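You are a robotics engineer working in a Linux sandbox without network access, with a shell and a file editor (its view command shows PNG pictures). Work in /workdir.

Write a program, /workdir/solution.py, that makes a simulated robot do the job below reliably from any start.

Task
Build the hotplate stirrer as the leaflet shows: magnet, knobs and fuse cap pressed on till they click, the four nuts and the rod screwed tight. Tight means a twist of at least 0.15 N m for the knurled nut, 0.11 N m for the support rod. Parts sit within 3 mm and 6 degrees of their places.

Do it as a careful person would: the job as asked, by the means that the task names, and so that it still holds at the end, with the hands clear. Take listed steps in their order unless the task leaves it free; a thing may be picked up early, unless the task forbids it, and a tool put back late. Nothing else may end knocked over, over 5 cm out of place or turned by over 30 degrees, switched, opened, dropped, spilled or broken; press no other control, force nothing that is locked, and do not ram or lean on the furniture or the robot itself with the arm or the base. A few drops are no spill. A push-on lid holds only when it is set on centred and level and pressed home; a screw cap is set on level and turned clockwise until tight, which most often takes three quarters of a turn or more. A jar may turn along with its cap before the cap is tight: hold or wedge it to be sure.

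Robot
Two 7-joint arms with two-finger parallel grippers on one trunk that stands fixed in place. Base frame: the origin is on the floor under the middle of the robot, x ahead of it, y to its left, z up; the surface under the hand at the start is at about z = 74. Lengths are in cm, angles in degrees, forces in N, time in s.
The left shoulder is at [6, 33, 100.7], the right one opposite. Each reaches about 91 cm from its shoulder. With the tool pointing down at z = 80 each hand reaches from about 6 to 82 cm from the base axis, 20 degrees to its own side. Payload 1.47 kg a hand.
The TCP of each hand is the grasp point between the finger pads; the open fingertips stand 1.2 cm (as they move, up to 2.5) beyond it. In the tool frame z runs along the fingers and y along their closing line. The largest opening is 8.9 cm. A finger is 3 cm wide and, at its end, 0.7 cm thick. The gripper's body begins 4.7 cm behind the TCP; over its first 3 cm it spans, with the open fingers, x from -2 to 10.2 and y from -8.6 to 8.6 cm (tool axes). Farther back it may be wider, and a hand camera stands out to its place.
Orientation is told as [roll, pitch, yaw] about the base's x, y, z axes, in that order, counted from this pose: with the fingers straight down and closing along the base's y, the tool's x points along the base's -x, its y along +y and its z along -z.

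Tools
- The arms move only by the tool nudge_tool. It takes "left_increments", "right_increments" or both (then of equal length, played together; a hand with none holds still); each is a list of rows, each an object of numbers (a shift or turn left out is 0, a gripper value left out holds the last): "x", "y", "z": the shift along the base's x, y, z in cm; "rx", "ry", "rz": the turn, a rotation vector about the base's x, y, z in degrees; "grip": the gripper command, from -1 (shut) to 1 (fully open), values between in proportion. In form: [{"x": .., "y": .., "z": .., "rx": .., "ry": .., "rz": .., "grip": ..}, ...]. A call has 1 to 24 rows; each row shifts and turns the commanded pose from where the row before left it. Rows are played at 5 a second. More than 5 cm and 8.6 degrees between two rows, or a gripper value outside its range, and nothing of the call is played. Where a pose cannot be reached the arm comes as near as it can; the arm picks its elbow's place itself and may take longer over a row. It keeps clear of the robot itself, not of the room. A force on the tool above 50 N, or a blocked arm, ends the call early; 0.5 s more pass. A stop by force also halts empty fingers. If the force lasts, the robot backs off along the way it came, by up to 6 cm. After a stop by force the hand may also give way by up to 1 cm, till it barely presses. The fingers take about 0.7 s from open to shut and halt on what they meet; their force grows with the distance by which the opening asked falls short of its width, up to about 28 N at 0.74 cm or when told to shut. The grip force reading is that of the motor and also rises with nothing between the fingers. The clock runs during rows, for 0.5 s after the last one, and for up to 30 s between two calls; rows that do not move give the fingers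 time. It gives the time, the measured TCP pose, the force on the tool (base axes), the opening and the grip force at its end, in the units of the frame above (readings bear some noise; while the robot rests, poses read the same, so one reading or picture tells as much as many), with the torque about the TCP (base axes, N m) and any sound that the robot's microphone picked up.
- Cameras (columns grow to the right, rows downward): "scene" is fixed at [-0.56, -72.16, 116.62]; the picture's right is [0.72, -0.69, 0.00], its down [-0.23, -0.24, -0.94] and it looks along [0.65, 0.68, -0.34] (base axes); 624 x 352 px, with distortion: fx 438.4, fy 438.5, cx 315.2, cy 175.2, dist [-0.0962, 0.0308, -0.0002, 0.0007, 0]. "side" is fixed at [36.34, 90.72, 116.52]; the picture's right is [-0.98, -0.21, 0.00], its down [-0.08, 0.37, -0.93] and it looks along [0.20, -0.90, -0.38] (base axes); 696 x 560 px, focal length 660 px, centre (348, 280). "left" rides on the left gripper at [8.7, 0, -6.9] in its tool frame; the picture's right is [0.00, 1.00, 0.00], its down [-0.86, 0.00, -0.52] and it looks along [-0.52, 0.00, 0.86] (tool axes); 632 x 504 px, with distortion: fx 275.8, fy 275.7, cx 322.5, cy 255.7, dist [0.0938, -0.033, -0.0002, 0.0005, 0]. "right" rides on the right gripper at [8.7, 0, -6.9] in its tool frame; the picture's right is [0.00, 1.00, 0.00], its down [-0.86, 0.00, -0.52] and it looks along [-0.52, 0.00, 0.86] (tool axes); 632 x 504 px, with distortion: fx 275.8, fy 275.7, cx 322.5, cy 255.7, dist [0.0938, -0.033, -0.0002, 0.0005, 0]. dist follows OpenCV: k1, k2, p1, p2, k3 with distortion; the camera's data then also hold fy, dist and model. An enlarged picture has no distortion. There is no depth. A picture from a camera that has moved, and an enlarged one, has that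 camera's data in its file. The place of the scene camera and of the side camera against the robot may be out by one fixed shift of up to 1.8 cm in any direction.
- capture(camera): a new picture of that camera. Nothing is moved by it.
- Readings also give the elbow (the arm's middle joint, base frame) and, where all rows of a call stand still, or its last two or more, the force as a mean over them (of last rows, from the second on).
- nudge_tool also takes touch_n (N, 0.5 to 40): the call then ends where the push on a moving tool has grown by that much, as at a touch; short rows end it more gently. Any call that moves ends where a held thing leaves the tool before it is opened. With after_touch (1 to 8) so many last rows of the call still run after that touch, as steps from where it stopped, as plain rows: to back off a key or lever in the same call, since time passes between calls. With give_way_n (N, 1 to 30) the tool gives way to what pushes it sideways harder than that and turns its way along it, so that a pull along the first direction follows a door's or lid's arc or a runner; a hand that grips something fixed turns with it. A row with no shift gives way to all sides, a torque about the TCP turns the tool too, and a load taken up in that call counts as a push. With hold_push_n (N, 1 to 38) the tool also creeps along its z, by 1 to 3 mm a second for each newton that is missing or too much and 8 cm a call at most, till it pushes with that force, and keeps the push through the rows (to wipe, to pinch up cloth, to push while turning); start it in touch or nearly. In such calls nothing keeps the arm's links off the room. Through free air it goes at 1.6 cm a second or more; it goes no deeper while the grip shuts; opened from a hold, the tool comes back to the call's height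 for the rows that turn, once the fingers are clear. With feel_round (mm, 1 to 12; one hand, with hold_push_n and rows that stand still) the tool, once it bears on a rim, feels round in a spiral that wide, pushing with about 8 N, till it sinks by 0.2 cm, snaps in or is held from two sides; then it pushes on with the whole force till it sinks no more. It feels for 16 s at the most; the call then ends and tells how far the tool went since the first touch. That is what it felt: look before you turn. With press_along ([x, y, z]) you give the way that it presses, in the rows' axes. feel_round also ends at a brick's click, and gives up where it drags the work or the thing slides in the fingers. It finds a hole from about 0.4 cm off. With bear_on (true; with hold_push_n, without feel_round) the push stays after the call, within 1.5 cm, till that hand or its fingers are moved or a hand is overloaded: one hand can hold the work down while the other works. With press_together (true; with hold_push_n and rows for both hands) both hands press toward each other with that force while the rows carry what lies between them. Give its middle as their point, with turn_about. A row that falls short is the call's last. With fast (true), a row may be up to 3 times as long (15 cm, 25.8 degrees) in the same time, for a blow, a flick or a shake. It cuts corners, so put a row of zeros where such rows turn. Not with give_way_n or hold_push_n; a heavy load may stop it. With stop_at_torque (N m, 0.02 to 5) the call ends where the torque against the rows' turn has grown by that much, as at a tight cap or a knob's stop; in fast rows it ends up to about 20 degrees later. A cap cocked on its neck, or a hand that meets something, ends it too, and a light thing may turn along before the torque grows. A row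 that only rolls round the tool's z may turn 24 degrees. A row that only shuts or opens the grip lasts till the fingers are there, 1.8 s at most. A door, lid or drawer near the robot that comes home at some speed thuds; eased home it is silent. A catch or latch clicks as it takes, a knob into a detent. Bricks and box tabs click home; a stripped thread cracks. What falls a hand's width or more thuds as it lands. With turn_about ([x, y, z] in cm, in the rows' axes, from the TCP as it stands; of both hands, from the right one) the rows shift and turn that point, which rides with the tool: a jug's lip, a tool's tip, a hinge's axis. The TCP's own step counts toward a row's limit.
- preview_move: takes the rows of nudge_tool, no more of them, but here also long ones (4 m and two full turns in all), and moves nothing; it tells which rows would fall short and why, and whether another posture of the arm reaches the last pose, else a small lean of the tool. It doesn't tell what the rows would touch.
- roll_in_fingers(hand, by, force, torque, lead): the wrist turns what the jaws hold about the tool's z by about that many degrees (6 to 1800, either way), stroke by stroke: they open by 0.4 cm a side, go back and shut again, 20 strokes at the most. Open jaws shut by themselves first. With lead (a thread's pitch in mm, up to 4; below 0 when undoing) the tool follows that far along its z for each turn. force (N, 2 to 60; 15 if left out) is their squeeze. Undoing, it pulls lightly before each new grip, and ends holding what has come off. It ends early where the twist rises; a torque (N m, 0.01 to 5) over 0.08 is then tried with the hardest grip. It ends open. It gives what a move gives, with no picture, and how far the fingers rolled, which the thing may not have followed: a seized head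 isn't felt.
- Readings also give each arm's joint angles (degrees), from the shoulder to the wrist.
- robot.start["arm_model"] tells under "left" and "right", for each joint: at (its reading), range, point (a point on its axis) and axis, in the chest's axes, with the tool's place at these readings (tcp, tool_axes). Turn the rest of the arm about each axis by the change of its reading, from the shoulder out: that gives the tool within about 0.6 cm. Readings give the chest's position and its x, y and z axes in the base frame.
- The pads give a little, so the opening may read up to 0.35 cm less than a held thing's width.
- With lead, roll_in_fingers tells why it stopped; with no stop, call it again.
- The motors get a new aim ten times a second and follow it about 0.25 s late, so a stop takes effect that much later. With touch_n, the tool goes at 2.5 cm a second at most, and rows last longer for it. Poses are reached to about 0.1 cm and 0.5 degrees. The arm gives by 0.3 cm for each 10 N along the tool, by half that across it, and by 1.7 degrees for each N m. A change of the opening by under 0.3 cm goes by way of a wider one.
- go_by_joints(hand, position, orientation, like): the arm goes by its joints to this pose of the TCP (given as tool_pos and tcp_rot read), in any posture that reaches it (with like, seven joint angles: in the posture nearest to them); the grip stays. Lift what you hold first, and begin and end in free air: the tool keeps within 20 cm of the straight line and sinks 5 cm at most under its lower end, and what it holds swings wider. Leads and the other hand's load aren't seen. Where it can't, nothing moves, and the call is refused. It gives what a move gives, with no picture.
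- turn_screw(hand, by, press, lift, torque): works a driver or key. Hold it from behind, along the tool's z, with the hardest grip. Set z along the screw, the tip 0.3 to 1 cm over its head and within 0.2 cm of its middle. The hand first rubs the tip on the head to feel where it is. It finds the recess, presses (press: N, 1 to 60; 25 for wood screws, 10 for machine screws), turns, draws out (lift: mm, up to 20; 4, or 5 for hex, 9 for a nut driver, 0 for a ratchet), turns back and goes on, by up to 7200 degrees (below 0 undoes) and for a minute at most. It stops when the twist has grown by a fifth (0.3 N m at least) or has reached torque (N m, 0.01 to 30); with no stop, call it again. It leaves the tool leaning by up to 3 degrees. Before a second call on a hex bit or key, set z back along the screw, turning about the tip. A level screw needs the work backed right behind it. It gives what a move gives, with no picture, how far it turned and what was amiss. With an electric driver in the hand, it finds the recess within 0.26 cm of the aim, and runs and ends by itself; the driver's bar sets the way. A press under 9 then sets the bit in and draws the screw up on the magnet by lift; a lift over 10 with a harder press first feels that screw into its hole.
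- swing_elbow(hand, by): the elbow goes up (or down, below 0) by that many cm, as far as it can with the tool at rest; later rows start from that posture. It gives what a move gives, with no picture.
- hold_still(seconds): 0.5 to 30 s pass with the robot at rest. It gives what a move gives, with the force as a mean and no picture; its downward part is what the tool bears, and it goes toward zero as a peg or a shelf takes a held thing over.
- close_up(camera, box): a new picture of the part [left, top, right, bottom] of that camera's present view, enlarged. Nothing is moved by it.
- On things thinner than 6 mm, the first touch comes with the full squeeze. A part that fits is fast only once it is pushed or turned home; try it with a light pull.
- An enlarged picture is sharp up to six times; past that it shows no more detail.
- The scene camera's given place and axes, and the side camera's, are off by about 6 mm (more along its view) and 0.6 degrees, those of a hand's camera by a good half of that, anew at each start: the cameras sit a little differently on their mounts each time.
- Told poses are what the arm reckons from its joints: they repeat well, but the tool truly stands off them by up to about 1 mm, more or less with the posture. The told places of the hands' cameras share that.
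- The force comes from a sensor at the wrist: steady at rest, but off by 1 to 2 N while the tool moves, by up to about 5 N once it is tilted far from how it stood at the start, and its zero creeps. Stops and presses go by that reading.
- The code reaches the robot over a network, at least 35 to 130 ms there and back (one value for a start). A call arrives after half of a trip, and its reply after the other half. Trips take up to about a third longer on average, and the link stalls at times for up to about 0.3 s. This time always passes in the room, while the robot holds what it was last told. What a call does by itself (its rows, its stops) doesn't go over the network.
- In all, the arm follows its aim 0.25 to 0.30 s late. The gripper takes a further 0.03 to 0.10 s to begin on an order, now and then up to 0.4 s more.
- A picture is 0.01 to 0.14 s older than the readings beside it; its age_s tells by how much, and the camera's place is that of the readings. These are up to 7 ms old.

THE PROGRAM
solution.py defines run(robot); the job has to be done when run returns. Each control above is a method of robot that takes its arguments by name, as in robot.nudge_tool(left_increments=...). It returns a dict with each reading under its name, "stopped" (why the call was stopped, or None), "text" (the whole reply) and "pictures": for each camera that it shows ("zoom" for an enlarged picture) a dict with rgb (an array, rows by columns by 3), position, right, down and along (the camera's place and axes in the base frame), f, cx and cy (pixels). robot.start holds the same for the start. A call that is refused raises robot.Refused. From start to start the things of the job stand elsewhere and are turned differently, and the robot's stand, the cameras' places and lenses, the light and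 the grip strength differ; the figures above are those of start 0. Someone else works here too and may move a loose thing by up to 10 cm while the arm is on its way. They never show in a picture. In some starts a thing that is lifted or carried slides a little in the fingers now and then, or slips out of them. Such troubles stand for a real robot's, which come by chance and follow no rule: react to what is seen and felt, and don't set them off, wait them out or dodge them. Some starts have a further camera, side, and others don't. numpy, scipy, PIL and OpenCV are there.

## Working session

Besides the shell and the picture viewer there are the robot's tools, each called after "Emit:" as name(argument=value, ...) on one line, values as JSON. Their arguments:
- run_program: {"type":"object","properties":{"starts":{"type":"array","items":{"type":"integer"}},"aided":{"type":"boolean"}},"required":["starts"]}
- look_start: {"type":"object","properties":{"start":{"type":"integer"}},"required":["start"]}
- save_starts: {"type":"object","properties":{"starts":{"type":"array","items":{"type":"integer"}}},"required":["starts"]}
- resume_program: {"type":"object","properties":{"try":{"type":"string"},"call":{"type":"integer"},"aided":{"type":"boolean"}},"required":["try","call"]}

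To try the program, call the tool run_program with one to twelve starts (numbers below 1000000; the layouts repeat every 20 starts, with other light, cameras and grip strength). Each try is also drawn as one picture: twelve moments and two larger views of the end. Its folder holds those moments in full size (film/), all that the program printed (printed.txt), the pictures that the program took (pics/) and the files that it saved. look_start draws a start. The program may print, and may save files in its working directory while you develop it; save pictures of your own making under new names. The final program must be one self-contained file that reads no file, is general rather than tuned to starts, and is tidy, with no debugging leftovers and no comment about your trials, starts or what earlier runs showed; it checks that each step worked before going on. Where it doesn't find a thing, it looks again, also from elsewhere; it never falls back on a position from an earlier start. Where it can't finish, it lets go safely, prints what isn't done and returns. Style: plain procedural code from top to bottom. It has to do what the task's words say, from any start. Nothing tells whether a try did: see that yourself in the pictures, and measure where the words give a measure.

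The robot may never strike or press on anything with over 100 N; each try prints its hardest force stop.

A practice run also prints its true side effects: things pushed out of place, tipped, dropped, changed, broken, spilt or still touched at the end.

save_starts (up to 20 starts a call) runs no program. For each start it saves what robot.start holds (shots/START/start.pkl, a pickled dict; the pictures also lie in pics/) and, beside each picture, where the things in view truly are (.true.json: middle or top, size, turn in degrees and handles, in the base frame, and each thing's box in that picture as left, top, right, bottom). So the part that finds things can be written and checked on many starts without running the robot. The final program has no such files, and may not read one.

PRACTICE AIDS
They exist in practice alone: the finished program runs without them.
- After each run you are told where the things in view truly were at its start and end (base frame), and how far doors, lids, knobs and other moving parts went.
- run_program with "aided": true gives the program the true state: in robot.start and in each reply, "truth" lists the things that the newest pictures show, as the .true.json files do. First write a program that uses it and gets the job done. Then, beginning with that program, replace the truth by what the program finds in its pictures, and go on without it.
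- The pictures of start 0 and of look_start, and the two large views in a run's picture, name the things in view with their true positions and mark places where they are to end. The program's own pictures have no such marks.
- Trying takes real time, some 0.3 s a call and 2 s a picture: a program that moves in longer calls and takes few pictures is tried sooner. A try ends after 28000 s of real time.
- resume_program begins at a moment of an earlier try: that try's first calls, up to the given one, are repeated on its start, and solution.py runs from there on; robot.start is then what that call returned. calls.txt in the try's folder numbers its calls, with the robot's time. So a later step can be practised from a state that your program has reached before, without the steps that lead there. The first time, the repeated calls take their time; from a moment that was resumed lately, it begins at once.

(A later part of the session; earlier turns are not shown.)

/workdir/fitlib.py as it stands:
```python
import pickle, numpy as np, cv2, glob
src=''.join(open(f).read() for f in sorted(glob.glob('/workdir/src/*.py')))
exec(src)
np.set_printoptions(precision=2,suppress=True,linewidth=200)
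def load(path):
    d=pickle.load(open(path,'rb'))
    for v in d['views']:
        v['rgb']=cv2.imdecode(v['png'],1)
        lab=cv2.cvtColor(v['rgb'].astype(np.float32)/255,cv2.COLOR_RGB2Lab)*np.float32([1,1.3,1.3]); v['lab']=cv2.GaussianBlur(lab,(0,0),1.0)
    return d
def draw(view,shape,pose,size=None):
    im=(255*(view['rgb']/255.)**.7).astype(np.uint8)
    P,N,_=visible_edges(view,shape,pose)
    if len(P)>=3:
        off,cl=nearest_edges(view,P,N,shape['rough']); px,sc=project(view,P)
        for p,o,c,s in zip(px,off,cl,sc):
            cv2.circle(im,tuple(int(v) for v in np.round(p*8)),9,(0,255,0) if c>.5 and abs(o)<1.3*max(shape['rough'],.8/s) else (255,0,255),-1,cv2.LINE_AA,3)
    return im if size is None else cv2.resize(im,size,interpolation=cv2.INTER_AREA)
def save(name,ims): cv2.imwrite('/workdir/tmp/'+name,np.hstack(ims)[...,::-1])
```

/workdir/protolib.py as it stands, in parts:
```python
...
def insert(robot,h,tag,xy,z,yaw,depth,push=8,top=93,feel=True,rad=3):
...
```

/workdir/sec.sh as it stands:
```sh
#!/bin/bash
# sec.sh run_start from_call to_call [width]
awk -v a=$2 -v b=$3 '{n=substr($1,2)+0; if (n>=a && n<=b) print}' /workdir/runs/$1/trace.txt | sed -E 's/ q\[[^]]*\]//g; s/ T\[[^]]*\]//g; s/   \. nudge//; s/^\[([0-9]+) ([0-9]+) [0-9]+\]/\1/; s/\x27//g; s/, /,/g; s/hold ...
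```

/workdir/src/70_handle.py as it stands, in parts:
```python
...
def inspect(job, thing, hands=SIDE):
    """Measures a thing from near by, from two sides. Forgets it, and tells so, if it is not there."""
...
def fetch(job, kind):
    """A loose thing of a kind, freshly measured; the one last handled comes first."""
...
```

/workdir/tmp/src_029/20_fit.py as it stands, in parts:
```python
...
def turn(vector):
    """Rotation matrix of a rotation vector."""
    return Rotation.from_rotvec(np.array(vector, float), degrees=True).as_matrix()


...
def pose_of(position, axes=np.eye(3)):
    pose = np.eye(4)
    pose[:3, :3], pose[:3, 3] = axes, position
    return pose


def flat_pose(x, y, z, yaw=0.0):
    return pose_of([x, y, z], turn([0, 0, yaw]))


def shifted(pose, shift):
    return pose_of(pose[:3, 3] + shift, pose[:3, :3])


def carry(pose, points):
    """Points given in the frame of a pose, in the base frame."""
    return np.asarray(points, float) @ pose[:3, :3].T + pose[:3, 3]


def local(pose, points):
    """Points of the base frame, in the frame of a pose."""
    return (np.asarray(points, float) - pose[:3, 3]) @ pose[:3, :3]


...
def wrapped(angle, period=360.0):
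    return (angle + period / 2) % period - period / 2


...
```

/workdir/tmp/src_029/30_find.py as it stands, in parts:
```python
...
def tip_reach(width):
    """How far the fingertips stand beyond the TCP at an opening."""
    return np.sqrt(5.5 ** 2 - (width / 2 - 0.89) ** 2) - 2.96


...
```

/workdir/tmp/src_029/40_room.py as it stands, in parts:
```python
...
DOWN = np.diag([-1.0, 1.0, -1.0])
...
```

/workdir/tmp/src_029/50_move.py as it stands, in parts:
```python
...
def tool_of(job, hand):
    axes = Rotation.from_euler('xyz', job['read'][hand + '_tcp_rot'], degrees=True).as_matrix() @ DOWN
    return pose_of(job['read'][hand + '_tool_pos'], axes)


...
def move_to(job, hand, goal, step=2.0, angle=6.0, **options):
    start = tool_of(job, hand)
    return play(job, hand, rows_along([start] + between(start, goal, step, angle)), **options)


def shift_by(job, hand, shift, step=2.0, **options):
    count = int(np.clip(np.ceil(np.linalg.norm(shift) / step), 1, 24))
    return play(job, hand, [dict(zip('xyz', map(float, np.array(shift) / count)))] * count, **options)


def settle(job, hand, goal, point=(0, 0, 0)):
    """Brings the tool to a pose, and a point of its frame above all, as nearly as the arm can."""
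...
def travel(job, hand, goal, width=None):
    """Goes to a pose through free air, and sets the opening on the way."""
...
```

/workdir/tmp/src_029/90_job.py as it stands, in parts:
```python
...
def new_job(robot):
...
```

```bash
cd /workdir; for s in 1000 1002 1003 1004 1007 1009 1010 1012 1013 1017 1019; do echo == $s; awk '/build_in \(.top/{f=1} /DONE top/{f=0} f' runs/029_start$s/trace.txt | grep -E "inspect|lower_plate #|off_centre \[|TROUBLE|plate_way|off_centre #.*housing|nudge_top" | sed 's/^\[\([0-9]*\) [0-9]* [0-9]*\]/\1/; s/ cpu.*//; s/moved.*//; s/support/s/' | cut -c1-130 | awk '{ if ($2=="nudge_top") printf "N "; else print }' ; done | head -150
```

```text
== 1000
746 inspect #86 top [62.29 21.41 77.36] yaw 86.6 tilt 0.0 s 1.00 
750 inspect #87 heater [50.14  1.29 82.61] yaw 91.0 tilt 0.0 s 0.72 
750 plate_way left [0.   7.84 3.7 ] z[ 0.   -0.14 -0.99] x[ 1. -0.  0.] right [-0.84 -7.5   3.67] z[ 0.34  0.   -0.94] x[ 0.94 -0.
766 lower_plate #88 top [50.19  1.51 85.52] yaw 2.7 tilt 1.9 s 0.94 
781 inspect #89 top [50.16  1.49 82.6 ] yaw 1.4 tilt 0.0 s 0.97 
781 off_centre #91 housing [48.13  1.28 78.65] yaw 1.4 tilt 0.0 s 0.72 
781 off_centre [-0.08  0.16  0.  ]
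N 792 inspect #92 top [50.15  1.16 82.59] yaw 1.1 tilt 0.0 s 1.00 
792 off_centre #94 housing [48.1   1.36 78.65] yaw 1.1 tilt 0.0 s 0.59 
792 off_centre [-0.06 -0.24  0.  ]
N 803 inspect #95 top [50.15  1.53 82.58] yaw 1.1 tilt 0.0 s 1.00 
803 off_centre #97 housing [48.15  1.3  78.65] yaw 1.4 tilt 0.0 s 0.76 
803 off_centre [-0.11  0.18  0.  ]
N N 815 inspect #98 top [50.36  1.19 82.55] yaw 1.1 tilt 0.0 s 1.00 
815 off_centre #100 housing [48.14  1.31 78.65] yaw 1.4 tilt 0.0 s 0.63 
815 off_centre [ 0.11 -0.17  0.  ]
N N 831 inspect #101 top [49.99  1.48 82.61] yaw 1.1 tilt 0.0 s 0.90 
831 off_centre #103 housing [48.12  1.31 78.65] yaw 1.2 tilt 0.0 s 0.82 
831 off_centre [-0.24  0.12  0.  ]
831 TROUBLE in build_in RuntimeError('the top plate stays off its middle')
837 inspect #104 top [49.97  1.49 82.57] yaw 1.1 tilt 0.0 s 0.92 
837 plate_way left [0.   7.84 3.7 ] z[ 0.   -0.14 -0.99] x[ 1. -0.  0.] right [-0.   -7.84  3.7 ] z[ 0.    0.14 -0.99] x[ 1. -0. -
851 lower_plate #105 top [50.36  1.39 85.38] yaw 0.7 tilt 0.2 s 0.84 
866 inspect #106 top [50.06  1.5  82.56] yaw 1.6 tilt 0.0 s 0.99 
866 off_centre #108 housing [48.13  1.34 78.65] yaw 1.3 tilt 0.0 s 0.66 
866 off_centre [-0.17  0.11  0.  ]
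N N 878 inspect #109 top [50.37  1.19 82.6 ] yaw 1.2 tilt 0.0 s 0.90 
878 off_centre #111 housing [48.16  1.32 78.65] yaw 1.3 tilt 0.0 s 0.91 
878 off_centre [ 0.09 -0.18  0.  ]
N 886 inspect #112 top [50.33  1.54 82.56] yaw 1.2 tilt 0.0 s 1.00 
886 off_centre #114 housing [48.1   1.29 78.65] yaw 1.3 tilt 0.0 s 0.67 
886 off_centre [0.12 0.2  0.  ]
N N 900 inspect #115 top [50.    1.22 82.57] yaw 1.2 tilt 0.0 s 0.89 
900 off_centre #117 housing [48.13  1.31 78.65] yaw 1.3 tilt 0.0 s 0.77 
900 off_centre [-0.24 -0.15  0.  ]
N N 915 inspect #118 top [50.34  1.53 82.54] yaw 1.1 tilt 0.0 s 0.92 
915 off_centre #120 housing [48.13  1.3  78.65] yaw 1.3 tilt 0.0 s 0.68 
915 off_centre [0.11 0.19 0.  ]
== 1002
747 inspect #83 top [66.88 23.84 77.37] yaw 1.5 tilt 0.0 s 0.80 
751 inspect #84 heater [53.06  1.2  82.71] yaw 87.6 tilt 0.0 s 0.73 
751 plate_way left [0.   7.84 3.7 ] z[ 0.   -0.14 -0.99] x[ 1. -0.  0.] right [-0.75 -8.15  3.4 ] z[ 0.33  0.28 -0.9 ] x[ 0.94 -0.
768 lower_plate #85 top [53.35  1.3  85.56] yaw -1.7 tilt 1.4 s 0.69 
784 inspect #86 top [53.08  1.65 82.85] yaw 88.9 tilt 4.5 s 0.99 
784 TROUBLE in build_in RuntimeError('the top is not in its seat')
790 inspect #87 top [53.12  1.65 82.93] yaw -1.0 tilt 4.9 s 0.96 
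790 plate_way left [0.   7.84 3.7 ] z[ 0.   -0.14 -0.99] x[ 1. -0.  0.] right [-0.   -7.84  3.7 ] z[ 0.    0.14 -0.99] x[ 1. -0. -
802 lower_plate #88 top [53.4   1.06 85.12] yaw -2.9 tilt 1.5 s 0.68 
817 inspect #89 top [52.83  1.16 82.58] yaw 87.7 tilt 0.0 s 1.00 
817 off_centre #91 housing [50.8   1.39 78.65] yaw -1.9 tilt 0.0 s 0.79 
817 off_centre [-0.08 -0.16  0.  ]
N 826 inspect #92 top [52.91  1.45 82.67] yaw 87.8 tilt 0.0 s 1.00 
826 off_centre #94 housing [50.91  1.37 78.65] yaw -2.1 tilt 0.0 s 0.74 
826 off_centre [-0.11  0.14  0.  ]
N N 842 inspect #95 top [53.12  1.17 82.54] yaw 87.8 tilt 0.0 s 0.81 
842 off_centre #97 housing [50.88  1.38 78.65] yaw -1.9 tilt 0.0 s 0.65 
842 off_centre [ 0.12 -0.16  0.  ]
N N 857 inspect #98 top [52.86  1.43 82.6 ] yaw 87.8 tilt 0.0 s 0.87 
857 off_centre #100 housing [50.81  1.39 78.65] yaw -1.8 tilt 0.0 s 0.68 
857 off_centre [-0.06  0.1   0.  ]
== 1003
755 inspect #84 top [59.52 33.64 77.36] yaw 1.4 tilt 0.0 s 1.00 
759 inspect #85 heater [43.3  13.31 82.69] yaw 1.4 tilt 0.0 s 0.78 
759 plate_way left [0.   7.5  3.82] z[ 0.  0. -1.] x[ 1. -0.  0.] right [-0.28 -8.79  2.95] z[ 0.14  0.57 -0.81] x[ 0.98 -0.    0.
775 lower_plate #86 top [43.43 13.04 85.63] yaw 3.1 tilt 0.8 s 0.83 
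790 inspect #87 top [43.45 13.15 82.56] yaw 1.4 tilt 0.0 s 1.00 
790 off_centre #89 housing [41.13 13.25 78.65] yaw 1.4 tilt 0.0 s 0.72 
790 off_centre [ 0.23 -0.17  0.  ]
N N 802 inspect #90 top [43.13 13.43 82.64] yaw 1.4 tilt 0.0 s 0.97 
802 off_centre #92 housing [41.19 13.25 78.65] yaw 1.4 tilt 0.0 s 0.78 
802 off_centre [-0.17  0.14  0.  ]
N N 820 inspect #93 top [43.48 13.15 82.62] yaw 1.4 tilt 0.0 s 0.93 
820 off_centre #95 housing [41.13 13.27 78.65] yaw 1.3 tilt 0.0 s 0.71 
820 off_centre [ 0.24 -0.17  0.  ]
N N 841 inspect #96 top [43.13 13.48 82.64] yaw 1.4 tilt 0.0 s 0.96 
841 off_centre #98 housing [41.19 13.28 78.65] yaw 1.4 tilt 0.0 s 0.80 
841 off_centre [-0.17  0.16  0.  ]
N N 853 inspect #99 top [43.47 13.16 82.55] yaw 1.3 tilt 0.0 s 1.00 
853 off_centre #101 housing [41.14 13.24 78.65] yaw 1.4 tilt 0.0 s 0.71 
853 off_centre [ 0.24 -0.15  0.  ]
853 TROUBLE in build_in RuntimeError('the top plate stays off its middle')
859 inspect #102 top [43.46 13.16 82.58] yaw 1.4 tilt 0.0 s 0.90 
859 plate_way left [0.   7.5  3.82] z[ 0.  0. -1.] x[ 1. -0.  0.] right [-0.   -7.84  3.7 ] z[ 0.    0.14 -0.99] x[ 1. -0. -0.]
870 lower_plate #103 top [43.51 13.09 85.5 ] yaw 2.5 tilt 1.0 s 0.92 
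885 inspect #104 top [43.16 13.28 82.58] yaw 0.9 tilt 0.0 s 0.93 
885 off_centre #106 housing [41.17 13.35 78.65] yaw 1.1 tilt 0.0 s 0.72 
885 off_centre [-0.11 -0.1   0.  ]
== 1004
806 inspect #84 top [54.93 16.64 77.36] yaw 0.8 tilt 0.0 s 1.00 
810 inspect #85 heater [45.08 -3.66 82.67] yaw 90.1 tilt 0.0 s 0.82 
810 plate_way left [0.   7.84 3.7 ] z[ 0.   -0.14 -0.99] x[ 1. -0.  0.] right [-0.   -7.84  3.7 ] z[ 0.    0.14 -0.99] x[ 1. -0. -
826 lower_plate #86 top [45.24 -3.77 85.58] yaw 1.0 tilt 1.3 s 0.80 
836 TROUBLE in build_in RuntimeError('the top plate has left the hands')
842 inspect #87 top [45.34 -2.85 82.88] yaw 0.7 tilt 4.6 s 0.91 
842 plate_way left [0.   7.5  3.82] z[ 0.  0. -1.] x[ 1. -0.  0.] right [-0.   -7.84  3.7 ] z[ 0.    0.14 -0.99] x[ 1. -0. -0.]
856 lower_plate #88 top [45.06 -3.77 85.02] yaw -0.8 tilt 1.5 s 0.71 
865 TROUBLE in build_in RuntimeError('the top plate has left the hands')
871 inspect #89 top [45.47 -4.74 82.63] yaw -0.4 tilt 0.0 s 0.99 
871 plate_way left [0.   7.84 3.7 ] z[ 0.   -0.14 -0.99] x[ 1. -0.  0.] right [-0.   -7.84  3.7 ] z[ 0.    0.14 -0.99] x[ 1. -0. -
882 lower_plate #90 top [45.19 -3.83 85.24] yaw -1.0 tilt 0.5 s 0.80 
891 inspect #91 top [45.29 -4.05 82.87] yaw 89.4 tilt 4.6 s 1.00 
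891 TROUBLE in build_in RuntimeError('the top is not in its seat')
897 inspect #92 top [45.32 -4.25 82.75] yaw -0.6 tilt 0.0 s 0.83 
897 plate_way left [0.   7.84 3.7 ] z[ 0.   -0.14 -0.99] x[ 1. -0.  0.] right [-0.   -7.84  3.7 ] z[ 0.    0.14 -0.99] x[ 1. -0. -
908 lower_plate #93 top [45.16 -3.59 85.45] yaw -0.9 tilt 4.7 s 0.85 
923 inspect #94 top [45.15 -3.55 82.85] yaw -0.0 tilt 4.5 s 0.97 
923 TROUBLE in build_in RuntimeError('the top is not in its seat')
929 inspect #95 top [45.22 -3.58 82.9 ] yaw 0.1 tilt 4.7 s 0.96 
929 plate_way left [0.   7.84 3.7 ] z[ 0.   -0.14 -0.99] x[ 1. -0.  0.] right [-0.   -7.84  3.7 ] z[ 0.    0.14 -0.99] x[ 1. -0. -
940 lower_plate #96 top [45.06 -3.72 85.19] yaw -1.0 tilt 0.5 s 0.79 
950 TROUBLE in build_in RuntimeError('the top plate has left the hands')
956 inspect #97 top [45.4  -3.07 82.91] yaw -1.1 tilt 5.0 s 0.83 
956 plate_way left [0.   7.84 3.7 ] z[ 0.   -0.14 -0.99] x[ 1. -0.  0.] right [-0.   -7.84  3.7 ] z[ 0.    0.14 -0.99] x[ 1. -0. -
969 lower_plate #98 top [45.14 -3.69 85.13] yaw -0.1 tilt 0.9 s 0.64 
983 inspect #99 top [44.9  -3.96 82.54] yaw -0.7 tilt 0.0 s 0.84 
983 off_centre #101 housing [42.95 -3.77 78.65] yaw -0.4 tilt 0.0 s 0.67 
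983 off_centre [-0.14 -0.2   0.  ]
N N 1000 inspect #102 top [45.31 -3.85 82.6 ] yaw -0.9 tilt 0.0 s 1.00 
1000 off_centre #104 housing [43.04 -3.88 78.65] yaw -1.0 tilt 0.0 s 0.81 
1000 off_centre [0.15 0.07 0.  ]
N 1009 inspect #105 top [44.97 -3.84 82.61] yaw 89.1 tilt 0.0 s 1.00 
1009 off_centre #107 housing [43.03 -3.86 78.65] yaw -1.1 tilt 0.0 s 0.83 
1009 off_centre [-0.17  0.06  0.  ]
N 1020 inspect #108 top [45.34 -3.86 82.57] yaw -0.9 tilt 0.0 s 1.00 
1020 off_centre #110 housing [43.04 -3.88 78.65] yaw -1.0 tilt 0.0 s 0.82 
1020 off_centre [0.19 0.06 0.  ]
N 1028 inspect #111 top [44.97 -3.86 82.61] yaw -0.9 tilt 0.0 s 1.00 
1028 off_centre #113 housing [43.03 -3.88 78.65] yaw -0.9 tilt 0.0 s 0.77 
1028 off_centre [-0.17  0.05  0.  ]
== 1007
886 inspect #83 top [71.31 12.1  77.34] yaw 1.8 tilt 0.0 s 0.98 
891 inspect #84 heater [ 57.23 -11.06  82.67] yaw 0.9 tilt 0.0 s 0.82 
891 plate_way left [0.   8.15 3.53] z[ 0.   -0.28 -0.96] x[ 1. -0.  0.] right [-0.38 -8.15  3.5 ] z[ 0.17  0.28 -0.95] x[ 0.98 -0.
908 lower_plate #85 top [ 57.62 -10.9   85.65] yaw 1.5 tilt 1.4 s 0.94 
925 inspect #86 top [ 57.1  -11.05  82.63] yaw 1.2 tilt 0.0 s 1.00 
925 off_centre #88 housing [ 55.01 -10.99  78.65] yaw 0.7 tilt 0.0 s 0.74 
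925 off_centre [-0.03 -0.09  0.  ]
== 1009
860 inspect #84 top [64.64 22.75 77.35] yaw 5.0 tilt 0.0 s 1.00 
864 inspect #85 heater [51.36  2.29 82.65] yaw 91.7 tilt 0.0 s 0.77 
864 plate_way left [0.   7.5  3.82] z[ 0.  0. -1.] x[ 1. -0.  0.] right [-0.8  -7.84  3.55] z[ 0.34  0.14 -0.93] x[ 0.94 -0.    0.
880 lower_plate #86 top [51.76  2.34 85.57] yaw 2.8 tilt 3.6 s 0.88 
895 inspect #87 top [51.14  2.12 82.51] yaw 1.7 tilt 0.0 s 0.83 
895 off_centre #89 housing [49.17  2.22 78.65] yaw 2.1 tilt 0.0 s 0.52 
895 off_centre [-0.11 -0.21  0.  ]
N N 907 inspect #90 top [51.54  2.46 82.6 ] yaw 1.7 tilt 0.0 s 1.00 
907 off_centre #92 housing [49.24  2.15 78.65] yaw 2.4 tilt 0.0 s 0.68 
907 off_centre [0.19 0.21 0.  ]
N N 925 inspect #93 top [51.19  2.16 82.62] yaw 1.7 tilt 0.0 s 1.00 
```

```bash
cd /workdir; cat > tmp/t_span.py <<'E'
import sys,re; sys.path.insert(0,'/workdir')
from fitlib import *
for f in sorted(glob.glob('runs/02[5679]_start*/trace.txt')):
    L=open(f).read().split('\n')
    for i,l in enumerate(L):
        if 'press_together' in l and re.search(r'nudge 4 ',l) and 'nudge 5' in L[i-1] and 'press_together' not in L[i-1]:
            top=[x for x in L[:i] if re.search(r'inspect #\d+ top',x)][-1]
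            c=np.array(re.search(r'top \[(.*?)\]',top).group(1).split(),float); yaw=wrapped(float(re.search(r'yaw (\S+)',top).group(1)),90); tilt=float(re.search(r'tilt (\S+)',top).group(1))
            if tilt>1: continue
            P=flat_pose(*c,yaw); out=[]
            for m in re.finditer(r' ([lr]) (\[.*?\]) (\[.*?\]) F(\[.*?\])',l):
                T=pose_of(eval(m.group(2)),Rotation.from_euler('xyz',eval(m.group(3)),degrees=True).as_matrix()@DOWN)
                tip=local(P,carry(T,[0,0,tip_reach(0)])); z=P[:3,:3].T@T[:3,2]
                out.append((abs(tip[1])-6.8,tip[2],np.degrees(np.arcsin(abs(z[1]))),np.degrees(np.arcsin(z[0])),eval(m.group(4))[2]))
            print(f[5:-10],' | '.join('t %.2f z %.2f out %.0f fwd %.0f Fz %.1f'%o for o in out),'sum %.2f'%(out[0][0]+out[1][0]))
E
python3 tmp/t_span.py
```

```text
026_start161 t 1.34 z 0.25 out 1 fwd 0 Fz 0.5 | t 0.98 z -0.02 out 15 fwd 29 Fz 2.5 sum 2.32
026_start164 t 1.23 z 0.15 out 1 fwd -0 Fz 1.4 | t 1.16 z 0.18 out 7 fwd -0 Fz 3.5 sum 2.39
026_start165 t 0.93 z 0.30 out 1 fwd 0 Fz 2.1 | t 0.58 z -0.13 out 35 fwd 0 Fz -0.4 sum 1.51
026_start166 t 1.32 z 0.10 out 7 fwd -0 Fz 0.7 | t 0.91 z -0.02 out 15 fwd 29 Fz 2.0 sum 2.23
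026_start171 t 1.32 z 0.28 out 1 fwd 0 Fz 1.0 | t 1.08 z 0.13 out 7 fwd 10 Fz 3.7 sum 2.40
026_start172 t 1.20 z 0.16 out 1 fwd 0 Fz 1.5 | t 1.15 z 0.14 out 7 fwd 0 Fz 3.5 sum 2.36
026_start174 t 1.28 z 0.25 out 1 fwd -0 Fz 0.4 | t 0.99 z 0.03 out 15 fwd -0 Fz 3.2 sum 2.28
026_start174 t 1.22 z 0.17 out 0 fwd -0 Fz 4.7 | t 1.33 z 0.08 out 7 fwd -0 Fz 4.3 sum 2.55
026_start176 t 1.25 z 0.16 out 7 fwd 1 Fz 0.8 | t 0.97 z 0.04 out 15 fwd 19 Fz 2.9 sum 2.21
026_start178 t 1.32 z 0.26 out 1 fwd 0 Fz 1.9 | t 0.91 z 0.05 out 15 fwd 10 Fz 2.9 sum 2.23
029_start1000 t 1.47 z 0.18 out 7 fwd 1 Fz 0.4 | t 1.08 z 0.16 out 1 fwd 20 Fz 3.7 sum 2.54
029_start1000 t 1.13 z 0.04 out 7 fwd -0 Fz 3.4 | t 1.23 z 0.06 out 7 fwd -0 Fz 3.4 sum 2.36
029_start1002 t 1.25 z 0.15 out 7 fwd 0 Fz -0.7 | t 1.01 z -0.02 out 15 fwd 20 Fz 1.5 sum 2.25
029_start1003 t 1.11 z 0.24 out 1 fwd -0 Fz 0.0 | t 0.68 z -0.17 out 34 fwd 9 Fz 3.5 sum 1.80
029_start1003 t 1.33 z 0.25 out 1 fwd -0 Fz 2.9 | t 1.16 z 0.05 out 7 fwd -0 Fz 4.7 sum 2.49
029_start1004 t 1.20 z 0.13 out 7 fwd -0 Fz -0.5 | t 1.23 z 0.04 out 7 fwd 0 Fz 3.9 sum 2.43
029_start1004 t 1.11 z 0.13 out 8 fwd -0 Fz 3.8 | t 1.10 z 0.11 out 8 fwd -0 Fz 3.2 sum 2.21
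029_start1004 t 0.70 z 0.08 out 7 fwd -0 Fz 1.7 | t 0.98 z 0.19 out 8 fwd 0 Fz 5.8 sum 1.68
029_start1007 t 1.08 z 0.05 out 15 fwd 0 Fz 0.7 | t 0.89 z -0.06 out 15 fwd 10 Fz 1.2 sum 1.97
029_start1009 t 1.28 z 0.21 out 1 fwd -0 Fz 1.3 | t 1.20 z 0.10 out 7 fwd 20 Fz 3.1 sum 2.48
029_start1010 t 1.45 z 0.20 out 1 fwd 0 Fz 1.2 | t 1.18 z 0.12 out 7 fwd -0 Fz 2.3 sum 2.63
029_start1012 t 1.20 z 0.13 out 7 fwd 0 Fz 0.6 | t 1.02 z 0.02 out 8 fwd -0 Fz 4.2 sum 2.22
029_start1013 t 1.21 z 0.17 out 7 fwd 0 Fz 0.5 | t 1.17 z 0.05 out 7 fwd 29 Fz 0.4 sum 2.38
029_start1019 t 1.36 z 0.15 out 7 fwd 0 Fz -0.9 | t 0.88 z 0.08 out 15 fwd 20 Fz 2.7 sum 2.23
```

```bash
cd /workdir; cat mk.sh; cat tmp/x_rod.py | head -30; cat src/60_plan.py
```

```text
#!/bin/bash
# usage: [CAP=secs] [X=extra.py] mk.sh 'python expr of steps' [resume.pkl]   (dev build)   |   mk.sh final
cd /workdir
if [ "$1" = final ]; then cat src/*.py > solution.py; else
{ cat src/*.py dev_shim.py; echo "RESUME = '$2'"; echo "CAP = ${CAP:-2300}"; echo "def pick_steps(robot, S):"; echo "    return $1"; [ -n "$X" ] && cat $X; } > solution.py; fi
python3 -m py_compile solution.py && python3 -m pyflakes solution.py 2>/dev/null; wc -l solution.py

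_rwr = right_way_round
def _run(robot):
    global right_way_round
    job = new_job(robot)
    try:
        while not set_housing(job): pass
        job['housing_astray'] = False
    except RuntimeError as e:
        print('housing', e); recover(job)
    persevere(job, STEPS[0])
    try:
        nut = fetch(job, 'nut'); nut['handled'] = True
        # turn it over on purpose
        if tilt_of(nut['pose']) > 10:
            set_aside(job, nut, ['right']); inspect(job, nut)
        nut['pose'] = end_for_end('nut', nut['pose'])
        set_aside(job, nut, ['right']); axis = nut['pose'][:3, 2].copy()
        inspect(job, nut); _log('LYING', _pp('nut', nut['pose']), nut['pose'][:3, 2])
        if tilt_of(nut['pose']) > 50 and tilt_of(nut['pose']) < 130:
            nut['pose'] = end_for_end('nut', nut['pose'])
            set_aside(job, nut, ['right'])
        for _ in range(5):
            nut = fetch(job, 'nut'); _log('NUT', _pp('nut', nut['pose']), nut['pose'][:3, 2])
            if tilt_of(nut['pose']) < 10: break
            set_aside(job, nut, ['right'])
    except RuntimeError as e:
        print('nut', e); recover(job)
_loosen = loosen
def loosen(job, hand, kind):


# ---------------------------------------------------------------- choosing grasps and places

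# Where the fingers take each kind: x and y of the spot, how low the fingertips go, the way in which they close
# (0 is along y), the width there, and the opening with which they come.
GRIPS = {
    'housing': [(-5.2, 0, 3.3, 90, 0.55, 3.1)],
    'fuse': [(0, 0, 2.35, 0, 0.62, 2.0)], 'rod': [(0, 0, 16.0, 0, 1.0, 3.0)],
    'board': [(0, 0, 0.7, 90, 1.77, 2.9), (0, 0, 0.7, 0, 3.56, 4.8)],
    'panel': [(-0.1, 0, 0.48, 90, 2.4, 3.8), (-0.1, 0, 0.48, 0, 4.18, 5.4)],
    'motor': [(0, 0, 1.7, 0, 4.38, 5.7)], 'magnet': [(0, 0, 0.17, 0, 4.78, 6.0)], 'cap': [(0, 0, 0.5, 0, 2.06, 3.3)],
    'red knob': [(0, 0, 0.4, 0, 2.94, 4.2)], 'blue knob': [(0, 0, 0.4, 0, 2.94, 4.2)],
    'shield': [(0, 6.52, 0.28, 0, 0.15, 1.8)], 'heater': [(0, 0, 0.7, 0, 1.98, 2.7)],
    'spacer': [(0, 0, 1.0, 0, 1.6, 2.8)], 'nut': [(0, 0, 0.17, 0, 2.16, 3.3)]}
LOOSE = 0.7


def first(pair):
    return pair[0]


def like_poses(kind, pose):
    """All the poses that a thing may as well be said to have."""
    axes = [pose[:3, :3]] if kind in SYMMETRY else [upright_along(pose[:3, 2]), upright_along(-pose[:3, 2])]
    return [centred(kind, middle_of(kind, pose), base @ turn([0, 0, yaw]))
            for base in axes[:2 if kind == 'spacer' else 1] for yaw in range(0, 360, SYMMETRY.get(kind, 15))]


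def grasps_of(kind, steepest, highest=0.0):
    """The ways to hold a kind, the plainest first. Each has the tool's pose in the thing's frame.

    Where the fingers reach below the thing's foot, it can only be set down with a drop, of the highest at most.
    """
    leans = [lean for lean in (0, 15, -15, 35, -35, 45, -45, 55, -55) if abs(lean) <= steepest]
    slides = (0, 0.4, -0.4, 0.75, -0.75, 1.1, -1.1) if steepest else (0,)
    grasps = []
    for rank, (x, y, low, way, width, opening) in enumerate(GRIPS[kind]):
        coming, leaving = [np.vstack([hand_points(width + 0.3), hand_points(wide)]) for wide in (opening, width + LOOSE)]
        for flip, lean, slide, rise in product((0, 180) if kind in SYMMETRY else (0,), leans, slides, (0, 0.25, 0.45)):
            axes = turn([0, 0, way + flip]) @ turn([0, lean, 0]) @ DOWN
            pose = pose_of([x, y, low + rise] - axes @ [slide, 0, tip_reach(width)], axes)
            inner = carry(pose, coming[:, :3])
            drop = max(0, (coming[:, 3] - inner[:, 2]).max() + 0.02)
            if drop <= highest and distance_to(SHAPES[kind], inner).min() > 0.07:
                grasps.append(dict(cost=0.3 * rank + abs(lean) / 25 + abs(slide) + 3 * rise + 2 * drop, pose=pose, drop=drop,
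                                   width=width, opening=opening, coming=coming, leaving=leaving))
    return sorted(grasps, key=lambda grasp: grasp['cost'])


def end_grasps(kind):
    """The ways to hold a round thing by its two ends, as it lies on its side."""
    length = BOUNDS[kind][5]
    points = np.vstack([hand_points(length + 0.3), hand_points(length + 1.3)])
    ways = product([turn([side * 90, 0, 0]) @ DOWN for side in (1, -1)], (0, 0.5, -0.5, 1, -1))
    return [dict(cost=abs(slide), pose=pose_of([0, 0, length / 2] - axes @ [slide, 0, tip_reach(length) - 0.35], axes), drop=0.1,
                 width=length, opening=length + 1.3, coming=points, leaving=points) for axes, slide in ways]


def strain(job, hand, tool, wanted):
    """How awkward a tool pose is for the arm, given the winding that it would like; infinite where it is out of reach."""
    if tool[2, 2] > -0.5 or abs(tool[2, 1]) > 0.6:
        return np.inf
    spare, wound = spare_reach(job, hand, tool), winding(job, hand, tool)
    if spare < 1.2 or not 6 < wound < 350:
        return np.inf
    failures = sum(2 if off_by(tool, pose) < 5 else 0.6 * (gap(tool[:3, 3], pose[:3, 3]) < 4)
                   for other, pose in job['failed'] if other == hand)
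    across = max(0, -SIDE[hand] * heading(tool[:3, 3] - job['shoulder'][hand]) - 40) / 15
    return 0.5 * max(0, 4 - spare) + max(0, abs(wound - 175) - 145) / 20 + abs(wound - wanted) / 300 + 1 + tool[2, 2] + across + failures


def best_tool(job, hand, options, wanted, points, things, limit):
    """Of some (cost, tool pose) pairs, the one that suits the arm best and leaves it room, if that costs under a limit."""
    best = (limit, None)
    for cost, tool in sorted([(cost + strain(job, hand, tool, wanted), tool) for cost, tool in options], key=first):
        if cost >= best[0]:
            break
        if (carry(tool, points[:, :3])[:, 2] - points[:, 3]).min() > TABLE and arm_room(job, hand, tool, points, things).min() > 0:
            room = min(arm_room(job, hand, shifted(tool, back * -tool[:3, 2]), points, things).min() for back in (0.5, 3.5))
            best = min(best, (cost + 5 * max(0, 0.5 - room), tool), key=first)
    return best


def plan(job, thing, grasps, goals):
    """The cheapest way to take a thing with one of some grasps to one of some (cost, pose) goals; None if there is none."""
    kind, others = thing['kind'], all_but(job, thing)
    starts, best = like_poses(kind, thing['pose']), dict(cost=12.0)
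    for grasp, hand in product(grasps, SIDE):
        cost = grasp['cost'] + 0.4 * (hand != job['hand'])
        if cost >= best['cost']:
            continue
        takes = [(cost, start @ grasp['pose']) for start in starts]
        cost, take = best_tool(job, hand, takes, wound_now(job, hand), grasp['coming'], others, best['cost'])
        if take is None:
            continue
        wanted = 165 + 400 * SIDE[hand] if kind == 'rod' else winding(job, hand, take)
        puts = [(cost + extra, shifted(goal @ grasp['pose'], [0, 0, grasp['drop']])) for extra, goal in goals]
        cost, put = best_tool(job, hand, puts, wanted, grasp['leaving'], others, best['cost'])
        if put is not None:
            best = dict(cost=cost, hand=hand, grasp=grasp, take=take, put=put)
    return best if 'hand' in best else None


def free_places(job, thing, hands, shunned):
    """Some (cost, pose) pairs at which a thing can stand level and in the clear, where one of the hands reaches it."""
    kind, bounds = thing['kind'], BOUNDS[thing['kind']]
    cells = CHART.reshape(-1, 3)
    ground = ground_at(job, cells)
    standing = [other for other in all_but(job, thing) + shunned if not other['kind'].endswith('mat')]
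    free = room_at([dict(other, pose=shifted(other['pose'], [0, 0, 9])) for other in standing], cells + [0, 0, 10], 0 * ground) > 1
    clear = 0
    for level, colour in ((TABLE, 'table'), (TABLE + MAT, 'mat')):
        usable = (free & (ground == level)).reshape(CHART.shape[:2]) & (cv2.blur(job['chart'][colour], (3, 3)) > 0.45)
        clear = clear + 0.5 * cv2.distanceTransform(np.uint8(usable), cv2.DIST_L2, 5)
    far = np.min([np.abs(gap(cells.T, job['shoulder'][hand]) - 48) for hand in hands], 0)
    costs = 0.35 * np.maximum(0, bounds[1] + 3 - clear.ravel()) + 0.3 * np.maximum(0, far - 16) + gap(cells.T, thing['pose'][:3, 3]) / 50
    costs[(clear.ravel() < bounds[1] + 0.3) | (far > 21)] = np.inf
    rim = [[x, y, 0] for x in np.linspace(*bounds[:2], 5) for y in np.linspace(*bounds[2:4], 7)]
    places = []
    for _ in range(6):
        cell = costs.argmin()
        for yaw in range(0, 360, 30) if np.isfinite(costs[cell]) else ():
            pose = flat_pose(*cells[cell, :2], ground[cell], yaw)
            if kind not in SYMMETRY or sample(clear, 2 * (carry(pose, rim) - cells[0])[None, :, 1::-1]).min() > 0.3:
                places.append((costs[cell], pose))
        costs[gap(cells.T, cells[cell]) < 8] = np.inf
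    return places


def reach_over(job, hand, point):
    """The spare reach of a hand that points down at a point."""
    return spare_reach(job, hand, pose_of(point, DOWN))


def housing_place(job):
    """Where on the bare table the housing should stand, so that the arms reach all its seats and the top plate."""
    housing = things_of(job, 'housing')[0]
    rods = things_of(job, 'rod')
    rod_hands = [hand for hand in SIDE if hand == 'left' or (rods and reach_over(job, hand, carry(rods[0]['pose'], [0, 0, 20])) > 2.5)]
    wishes = [(rod_hands, (11.3, 5, 25.5), 4.0), (['left'], (2.1, 0, 13), 2.0), (['left'], (11.3, -5, 12), 0.7)]
    wishes += [(['right'], (x, y, 13), 0.25) for x, y in STUDS + [(-9.6, 4.6), (-9.6, -4.6)]]
    # The farther the right hand must lean to get at the top plate, the more room it needs in front of it.
    corner = np.full(2, np.inf)
    for plate in things_of(job, 'top'):
        lack = max(0, 2.5 - reach_over(job, 'right', plate['pose'][:3, 3] + [0, -7.5, 4]))
        corner = plate['pose'][:2, 3] - [min(17.5, 11.5 + 0.6 * lack), 20]
    between_mats = np.abs(CHART[0, :, 1] - housing['pose'][1, 3]) < 7
    table_edge = CHART[np.argmax(cv2.blur(job['chart']['table'][:, between_mats], (1, 5)).mean(1) > 0.5), 0, 0]
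    foot = surface(dict(blocks=[(-13.3, 13.3, -8.3, 8.3, 0, 0.1)]), 2.0, 0)[:, :3]
    options = [(np.inf, housing['pose'])]
    for x, y in product(np.arange(-18, 0.1), np.arange(-5, 5.1, 0.5)):
        pose = shifted(housing['pose'], [x, y, 0])
        if (x, y) == (0, 0) or (ground_at(job, carry(pose, foot)).max() == TABLE and carry(pose, foot)[:, 0].min() > table_edge - 2):
            cost = sum(weight * max(0, 3 - max(reach_over(job, hand, carry(pose, seat)) for hand in hands)) for hands, seat, weight in wishes)
            cost += np.maximum(0, pose[:2, 3] - corner).sum() + 0.05 * np.hypot(x, 2 * y)
            options.append((cost + ((x, y) != (0, 0)) * (0.7 + 0.4 * len(in_the_way(job, pose))), pose))
    return min(options, key=first)[1]


def in_the_way(job, place):
    """The loose things that the housing would meet, or come too near, on its way to a place."""
    start = things_of(job, 'housing')[0]['pose']
    met = []
    for thing in things_of(job, *GRIPS):
        if thing['kind'] not in ('housing', *ON_MAT) and 'seat' not in thing:
            points = carry(thing['pose'], surface(dict(blocks=[BOUNDS[thing['kind']]]), 3.0, 0)[:, :3])
            before, after = [distance_to(SHAPES['housing'], local(pose, points)).min() for pose in (start, place)]
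            if after < min(1.5, before - 0.3):
                met.append(thing)
    return met
```

```bash
cd /workdir; cp -r src tmp/src_029b 2>/dev/null; cat > tmp/x_prof.py <<'E'
def _run(robot):
    job = new_job(robot)
    housing = fetch(job, 'housing'); inspect(job, housing, ['left'])
    H = housing['pose']; hand = 'left'
    for lean, hs in ((0, (0.4, 0.7, 0.9, 1.1, 1.3, 1.6, 2.0, 2.5, 3.0)), (8, (0.9, 1.3, 2.0, 2.5)), (16, (1.3, 2.0, 2.5))):
        for h in hs:
            axes = turn([-lean, 0, 0]) @ DOWN
            at = lambda y: H @ pose_of(np.array([-8.0, 7.76 + y, 5.74 - h]) - axes @ [0, 0, tip_reach(0)], axes)
            if h == hs[0]: travel(job, hand, shifted(at(2.3), [0, 0, 3]), 0)
            move_to(job, hand, at(2.3)); settle(job, hand, at(2.3))
            shift_by(job, hand, H[:3, :3] @ [0, -2.2, 0], 0.1, touch_n=3)
            tip = local(H, carry(tool_of(job, hand), [0, 0, tip_reach(0)]))
            print('lean', lean, 'h %.2f' % (5.74 - tip[2]), 't %.2f' % (tip[1] - 7.76), job['read']['left_ft_force'])
            move_to(job, hand, at(2.3))
    move_to(job, hand, shifted(tool_of(job, hand), [0, 0, 8]))
    r = robot.preview_move(left_increments=[dict(x=3, ry=6)] * 20)
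    print({k: v for k, v in r.items() if k != 'pictures'})
    r = robot.preview_move(left_increments=[dict(z=1)] * 3)
    print({k: v for k, v in r.items() if k != 'pictures'})
E
X=tmp/x_prof.py CAP=400 ./mk.sh 'S'
```

```text
2077 solution.py
```

Emit:
run_program(starts=[0])

```text
start 0: the program crashed; ended at 162 s after 89 calls; force stops 2, the hardest at 73 N; side effects: none; picture: runs/030_start0/film.png
truly, at the start (base frame, cm): hotplate housing middle [55.9, 2.0, 78.7], turned -90.0 degrees; stirrer motor middle [70.4, -19.1, 76.6], turned -58.0 degrees; circuit board middle [58.5, -34.5, 77.3], turned -92.0 degrees; control panel middle [68.8, -33.1, 76.1], turned -86.0 degrees; fuse middle [50.0, 26.1, 76.2], turned -93.0 degrees; heat shield middle [46.2, 39.3, 76.7], turned -93.0 degrees; ceramic spacer middle [38.1, 8.0, 75.0], turned 150.0 degrees; ceramic spacer middle [51.7, -41.8, 75.6], turned 55.0 degrees; ceramic spacer middle [44.2, -24.5, 75.6], turned 11.0 degrees; ceramic spacer middle [43.4, -19.2, 75.6], turned 102.0 degrees; heater plate middle [63.2, 38.4, 76.9], turned -93.0 degrees; white top plate middle [62.2, 21.4, 77.4], turned -93.0 degrees; ring magnet middle [59.1, -19.9, 75.1], turned 150.0 degrees; red knob middle [36.9, -6.4, 74.9], turned 82.0 degrees; blue knob middle [40.2, -29.3, 75.5], turned 4.0 degrees; fuse cap middle [49.8, 29.8, 75.6], turned 34.0 degrees
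truly, at the end (base frame, cm): hotplate housing middle [55.9, 2.0, 78.7], turned -90.0 degrees; stirrer motor middle [70.4, -19.1, 76.6], turned -58.0 degrees; circuit board middle [58.5, -34.5, 77.3], turned -92.0 degrees; control panel middle [68.8, -33.1, 76.1], turned -86.0 degrees; fuse middle [50.2, 26.3, 76.2], turned -94.0 degrees; heat shield middle [46.3, 39.4, 76.7], turned -93.0 degrees; ceramic spacer middle [38.1, 8.0, 75.0], turned 150.0 degrees; ceramic spacer middle [51.7, -41.8, 75.6], turned 55.0 degrees; ceramic spacer middle [44.2, -24.5, 75.6], turned 11.0 degrees; ceramic spacer middle [43.4, -19.2, 75.6], turned 102.0 degrees; heater plate middle [63.3, 38.5, 76.9], turned -93.0 degrees; white top plate middle [62.3, 21.5, 77.4], turned -93.0 degrees; ring magnet middle [59.1, -19.9, 75.1], turned 150.0 degrees; red knob middle [36.9, -6.4, 74.9], turned 82.0 degrees; blue knob middle [40.2, -29.3, 75.5], turned 4.0 degrees; fuse cap middle [49.9, 29.9, 75.6], turned 34.0 degrees
lean 0 h 0.39 t 0.73 [0.1, 0.6, -0.1]
lean 0 h 0.68 t 0.73 [0.5, 0.4, 0.6]
lean 0 h 0.90 t 1.36 [0.7, 0.5, -0.6]
lean 0 h 1.12 t 1.37 [0.7, 0.6, -0.2]
lean 0 h 1.34 t 1.39 [0.3, 0.5, 0.4]
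lean 0 h 1.64 t 1.37 [0.8, 0.5, -0.2]
lean 0 h 1.94 t 1.38 [0.4, 0.2, -0.2]
lean 0 h 2.51 t 1.37 [0.4, 0.5, -0.4]
lean 0 h 2.99 t 1.39 [1.2, 0.7, -0.2]
lean 8 h 0.87 t 0.70 [0.6, 0.3, 0.9]
lean 8 h 0.98 t 2.30 [0.4, -0.4, -0.3]
lean 8 h 1.13 t 1.31 [0.9, 0.3, 0.9]
lean 8 h 2.52 t 1.31 [1.2, 1.1, 0.0]
robot time 162, real 271, cpu 32, calls 89, MB 209
Traceback (most recent call last):
  File "solution.py", line 2053, in run
    try: _run(_Robot(robot))
         ~~~~^^^^^^^^^^^^^^^
  File "solution.py", line 2067, in _run
    if h == hs[0]: travel(job, hand, shifted(at(2.3), [0, 0, 3]), 0)
                   ~~~~~~^^^^^^^^^^^^^^^^^^^^^^^^^^^^^^^^^^^^^^^^^^^
  File "solution.py", line 954, in travel
    if all(follow(job, hand, leg, width) and (again or not cramped(job, hand)) for leg in legs):
       ~~~^^^^^^^^^^^^^^^^^^^^^^^^^^^^^^^^^^^^^^^^^^^^^^^^^^^^^^^^^^^^^^^^^^^^^^^^^^^^^^^^^^^^^
  File "solution.py", line 954, in <genexpr>
    if all(follow(job, hand, leg, width) and (again or not cramped(job, hand)) for leg in legs):
           ~~~~~~^^^^^^^^^^^^^^^^^^^^^^^
  File "solution.py", line 912, in follow
    raise RuntimeError(f'the {hand} arm met something')
RuntimeError: the left arm met something
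```

```bash
cd /workdir
./sec.sh 029_start1003 144 182 170 | grep -v "^[0-9]*  [0-9]*  [lr] " ; ./sec.sh 029_start1010 378 420 170 | grep -v "^[0-9]*  [0-9]*  [lr] "; grep survey runs/029_start1010/trace.txt | tail -1; grep survey runs/029_start1003/trace.txt | tail -1
```

```text
145 seen_home #16 motor [43.46 13.46 77.5 ] yaw -16.9 tilt 0.6 support 0.91 moved [-0.03 -0.01  0.05] 
145 DONE motor
145 build_in (cap,11.31,-5,7.5,9.0,16)
150 inspect #17 cap [ 58.72 -24.51  75.84] yaw 92.8 tilt 30.7 support 0.55 moved [-0.05 -1.09  0.54] 
150 plan None cpu 0.7
150 set_aside cap
150 plan None cpu 14.4
150 TROUBLE in build_in RuntimeError(the cap cannot be taken where it is)
150 recover
150 let_go
152 build_in (cap,11.31,-5,7.5,9.0,16)
156 inspect #18 cap [ 60.83 -24.75  74.84] yaw -63.4 tilt 28.4 support 0.96 moved [ 2.11 -0.24 -1.  ] 
156 plan None cpu 0.0
156 set_aside cap
156 plan None cpu 1.7
156 TROUBLE in build_in RuntimeError(the cap cannot be taken where it is)
156 recover
156 let_go
158 build_in (cap,11.31,-5,7.5,9.0,16)
162 inspect #19 cap [ 59.59 -23.87  75.35] yaw -75.9 tilt 51.6 support 0.55 moved [-1.24  0.87  0.51] 
162 plan None cpu 0.0
162 set_aside cap
162 plan None cpu 1.8
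162 plan None cpu 0.0
162 TROUBLE in build_in RuntimeError(the cap cannot be taken where it is)
162 recover
162 let_go
164 build_in (cap,11.31,-5,7.5,9.0,16)
164 forget cap
182 survey plates mat(51,42) parts mat(50,-16) tray(78,67) tray(77,-43) leaflet(75,9) housing(41,13) top(60,34) shield(42,50) heater(59,51) rod(45,29) panel(65,-27) magne
380 seen_home #56 spacer [42.69 -4.81 81.02] yaw 6.4 tilt 0.4 support 1.00 moved [-0.02 -0.03  0.07] 
380 DONE spacer
380 build_in (spacer,-2.89,-5.0,5.95,9.33,4)
384 inspect #57 spacer [ 73.15 -29.67  74.79] yaw 29.4 tilt 83.8 support 0.77 moved [ 0.49  0.01 -1.01] 
384 plan None cpu 0.0
384 set_aside spacer
384 plan None cpu 0.1
384 plan None cpu 0.1
384 TROUBLE in build_in RuntimeError(the spacer cannot be taken where it is)
384 recover
384 let_go
386 build_in (spacer,-2.89,-5.0,5.95,9.33,4)
390 inspect #58 spacer [ 73.14 -29.66  74.83] yaw -39.3 tilt 94.4 support 0.84 moved [-0.02  0.02  0.04] 
390 plan right cost 7.7 lean 35 drop 0.00 take [ 70.89 -29.5   76.73] w214 put [ 43.61 -12.89  83.05] w145 cpu 0.2
390 set_aside spacer
390 plan right cost 6.0 lean 35 drop 0.41 take [ 71.34 -29.53  76.77] w213 put [ 67.5  -31.57  77.66] w259 cpu 0.7
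390 pick spacer
395  11 {touch_n: 4} r [71.38,-29.51,76.71] [-0.5,59.7,175.6] F[1.8,0.3,0.7] w2.75/0  
399 lift
400  5 {touch_n: 9} r [71.41,-29.54,78.77] [-0.5,59.6,175.6] F[1.6,0.5,1.0] w1.47/28  
400 set_down
404  14 {touch_n: 3} r [67.49,-31.63,77.56] [-0.3,-35.0,90.4] F[0.0,0.1,0.8] w1.47/28  
404 let_go
406 build_in (spacer,-2.89,-5.0,5.95,9.33,4)
410 inspect #59 spacer [ 67.39 -29.42  75.67] yaw 0.0 tilt 0.0 support 0.98 moved [-0.1   0.14 -0.24] 
410 plan right cost 0.0 lean 0 drop 0.00 take [ 67.39 -29.4   78.14] w214 put [ 42.78 -14.79  83.49] w215 cpu 0.0
410 pick spacer
412  11 {touch_n: 4} r [67.39,-29.4,78.13] [0.3,0.3,149.1] F[0.1,-0.4,-0.1] w2.79/0  
413 lift
414  5 {touch_n: 9} r [67.35,-29.42,80.1] [0.3,0.2,149.1] F[0.0,-0.9,-0.5] w1.56/28  
414 put_in (spacer,-2.89,-5.0,5.95,9.33,4)
416 check_hold #60 spacer [ 42.66 -14.85  85.57] yaw 171.4 tilt 0.3 support 0.94 moved [-0.09 -0.06  0.01] 
417 track_housing #61 housing [45.52 -9.81 78.65] yaw 0.4 tilt 0.0 support 0.73 moved [-0.12 -0.05 -0.  ] 
417    other [45.5  -9.81 78.65] yaw 0.4 tilt 0.0 support 0.69
418  2 {touch_n: 4} r [42.76,-14.8,87.37] [-0.1,0.3,171.4] F[0.2,-0.6,0.0] w1.56/28  
419  24 {touch_n: 2.5} r [42.79,-14.81,83.48] [-0.1,0.3,171.4] F[0.0,-0.2,0.3] w1.56/28 STOP 24 (right hand): the force on the tool changed by as much as was asked; the 
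420  5 {HP: 4} r [42.83,-14.79,83.48] [-0.2,0.5,171.4] F[-0.3,-0.92,3.65] w1.56/28  
420 let_go
[40 103 319] survey plates mat(56,19) parts mat(55,-36) tray(83,47) tray(82,-64) leaflet(80,0) housing(55,-8) top(64,10) shield(47,27) heater(64,27) rod(50,6) fuse(52,14) board(62,-45) panel(76,-41) magnet(64,-24) red knob(36,-7) blue knob(36,-49) nut(55,-22) nut(50,-49) nut(44,-41) nut(36,-27) cap(47,38) spacer(73,-30) spacer(53,-28) spacer(51,-22) spacer(37,-1) motor(42,-24) calibrated {'left': np.float32(0.9931507), 'right': np.float32(0.99702275)} cpu 21.7
[182 387 911] survey plates mat(51,42) parts mat(50,-16) tray(78,67) tray(77,-43) leaflet(75,9) housing(41,13) top(60,34) shield(42,50) heater(59,51) rod(45,29) panel(65,-27) magnet(40,-10) red knob(44,-3) blue knob(60,-2) nut(66,-2) nut(53,-13) nut(57,-8) nut(42,-26) spacer(65,-7) spacer(50,-1) spacer(31,-3) spacer(32,-29) cap(37,29) calibrated {'left': np.float32(1.0), 'right': np.float32(1.0)} cpu 2.1
```

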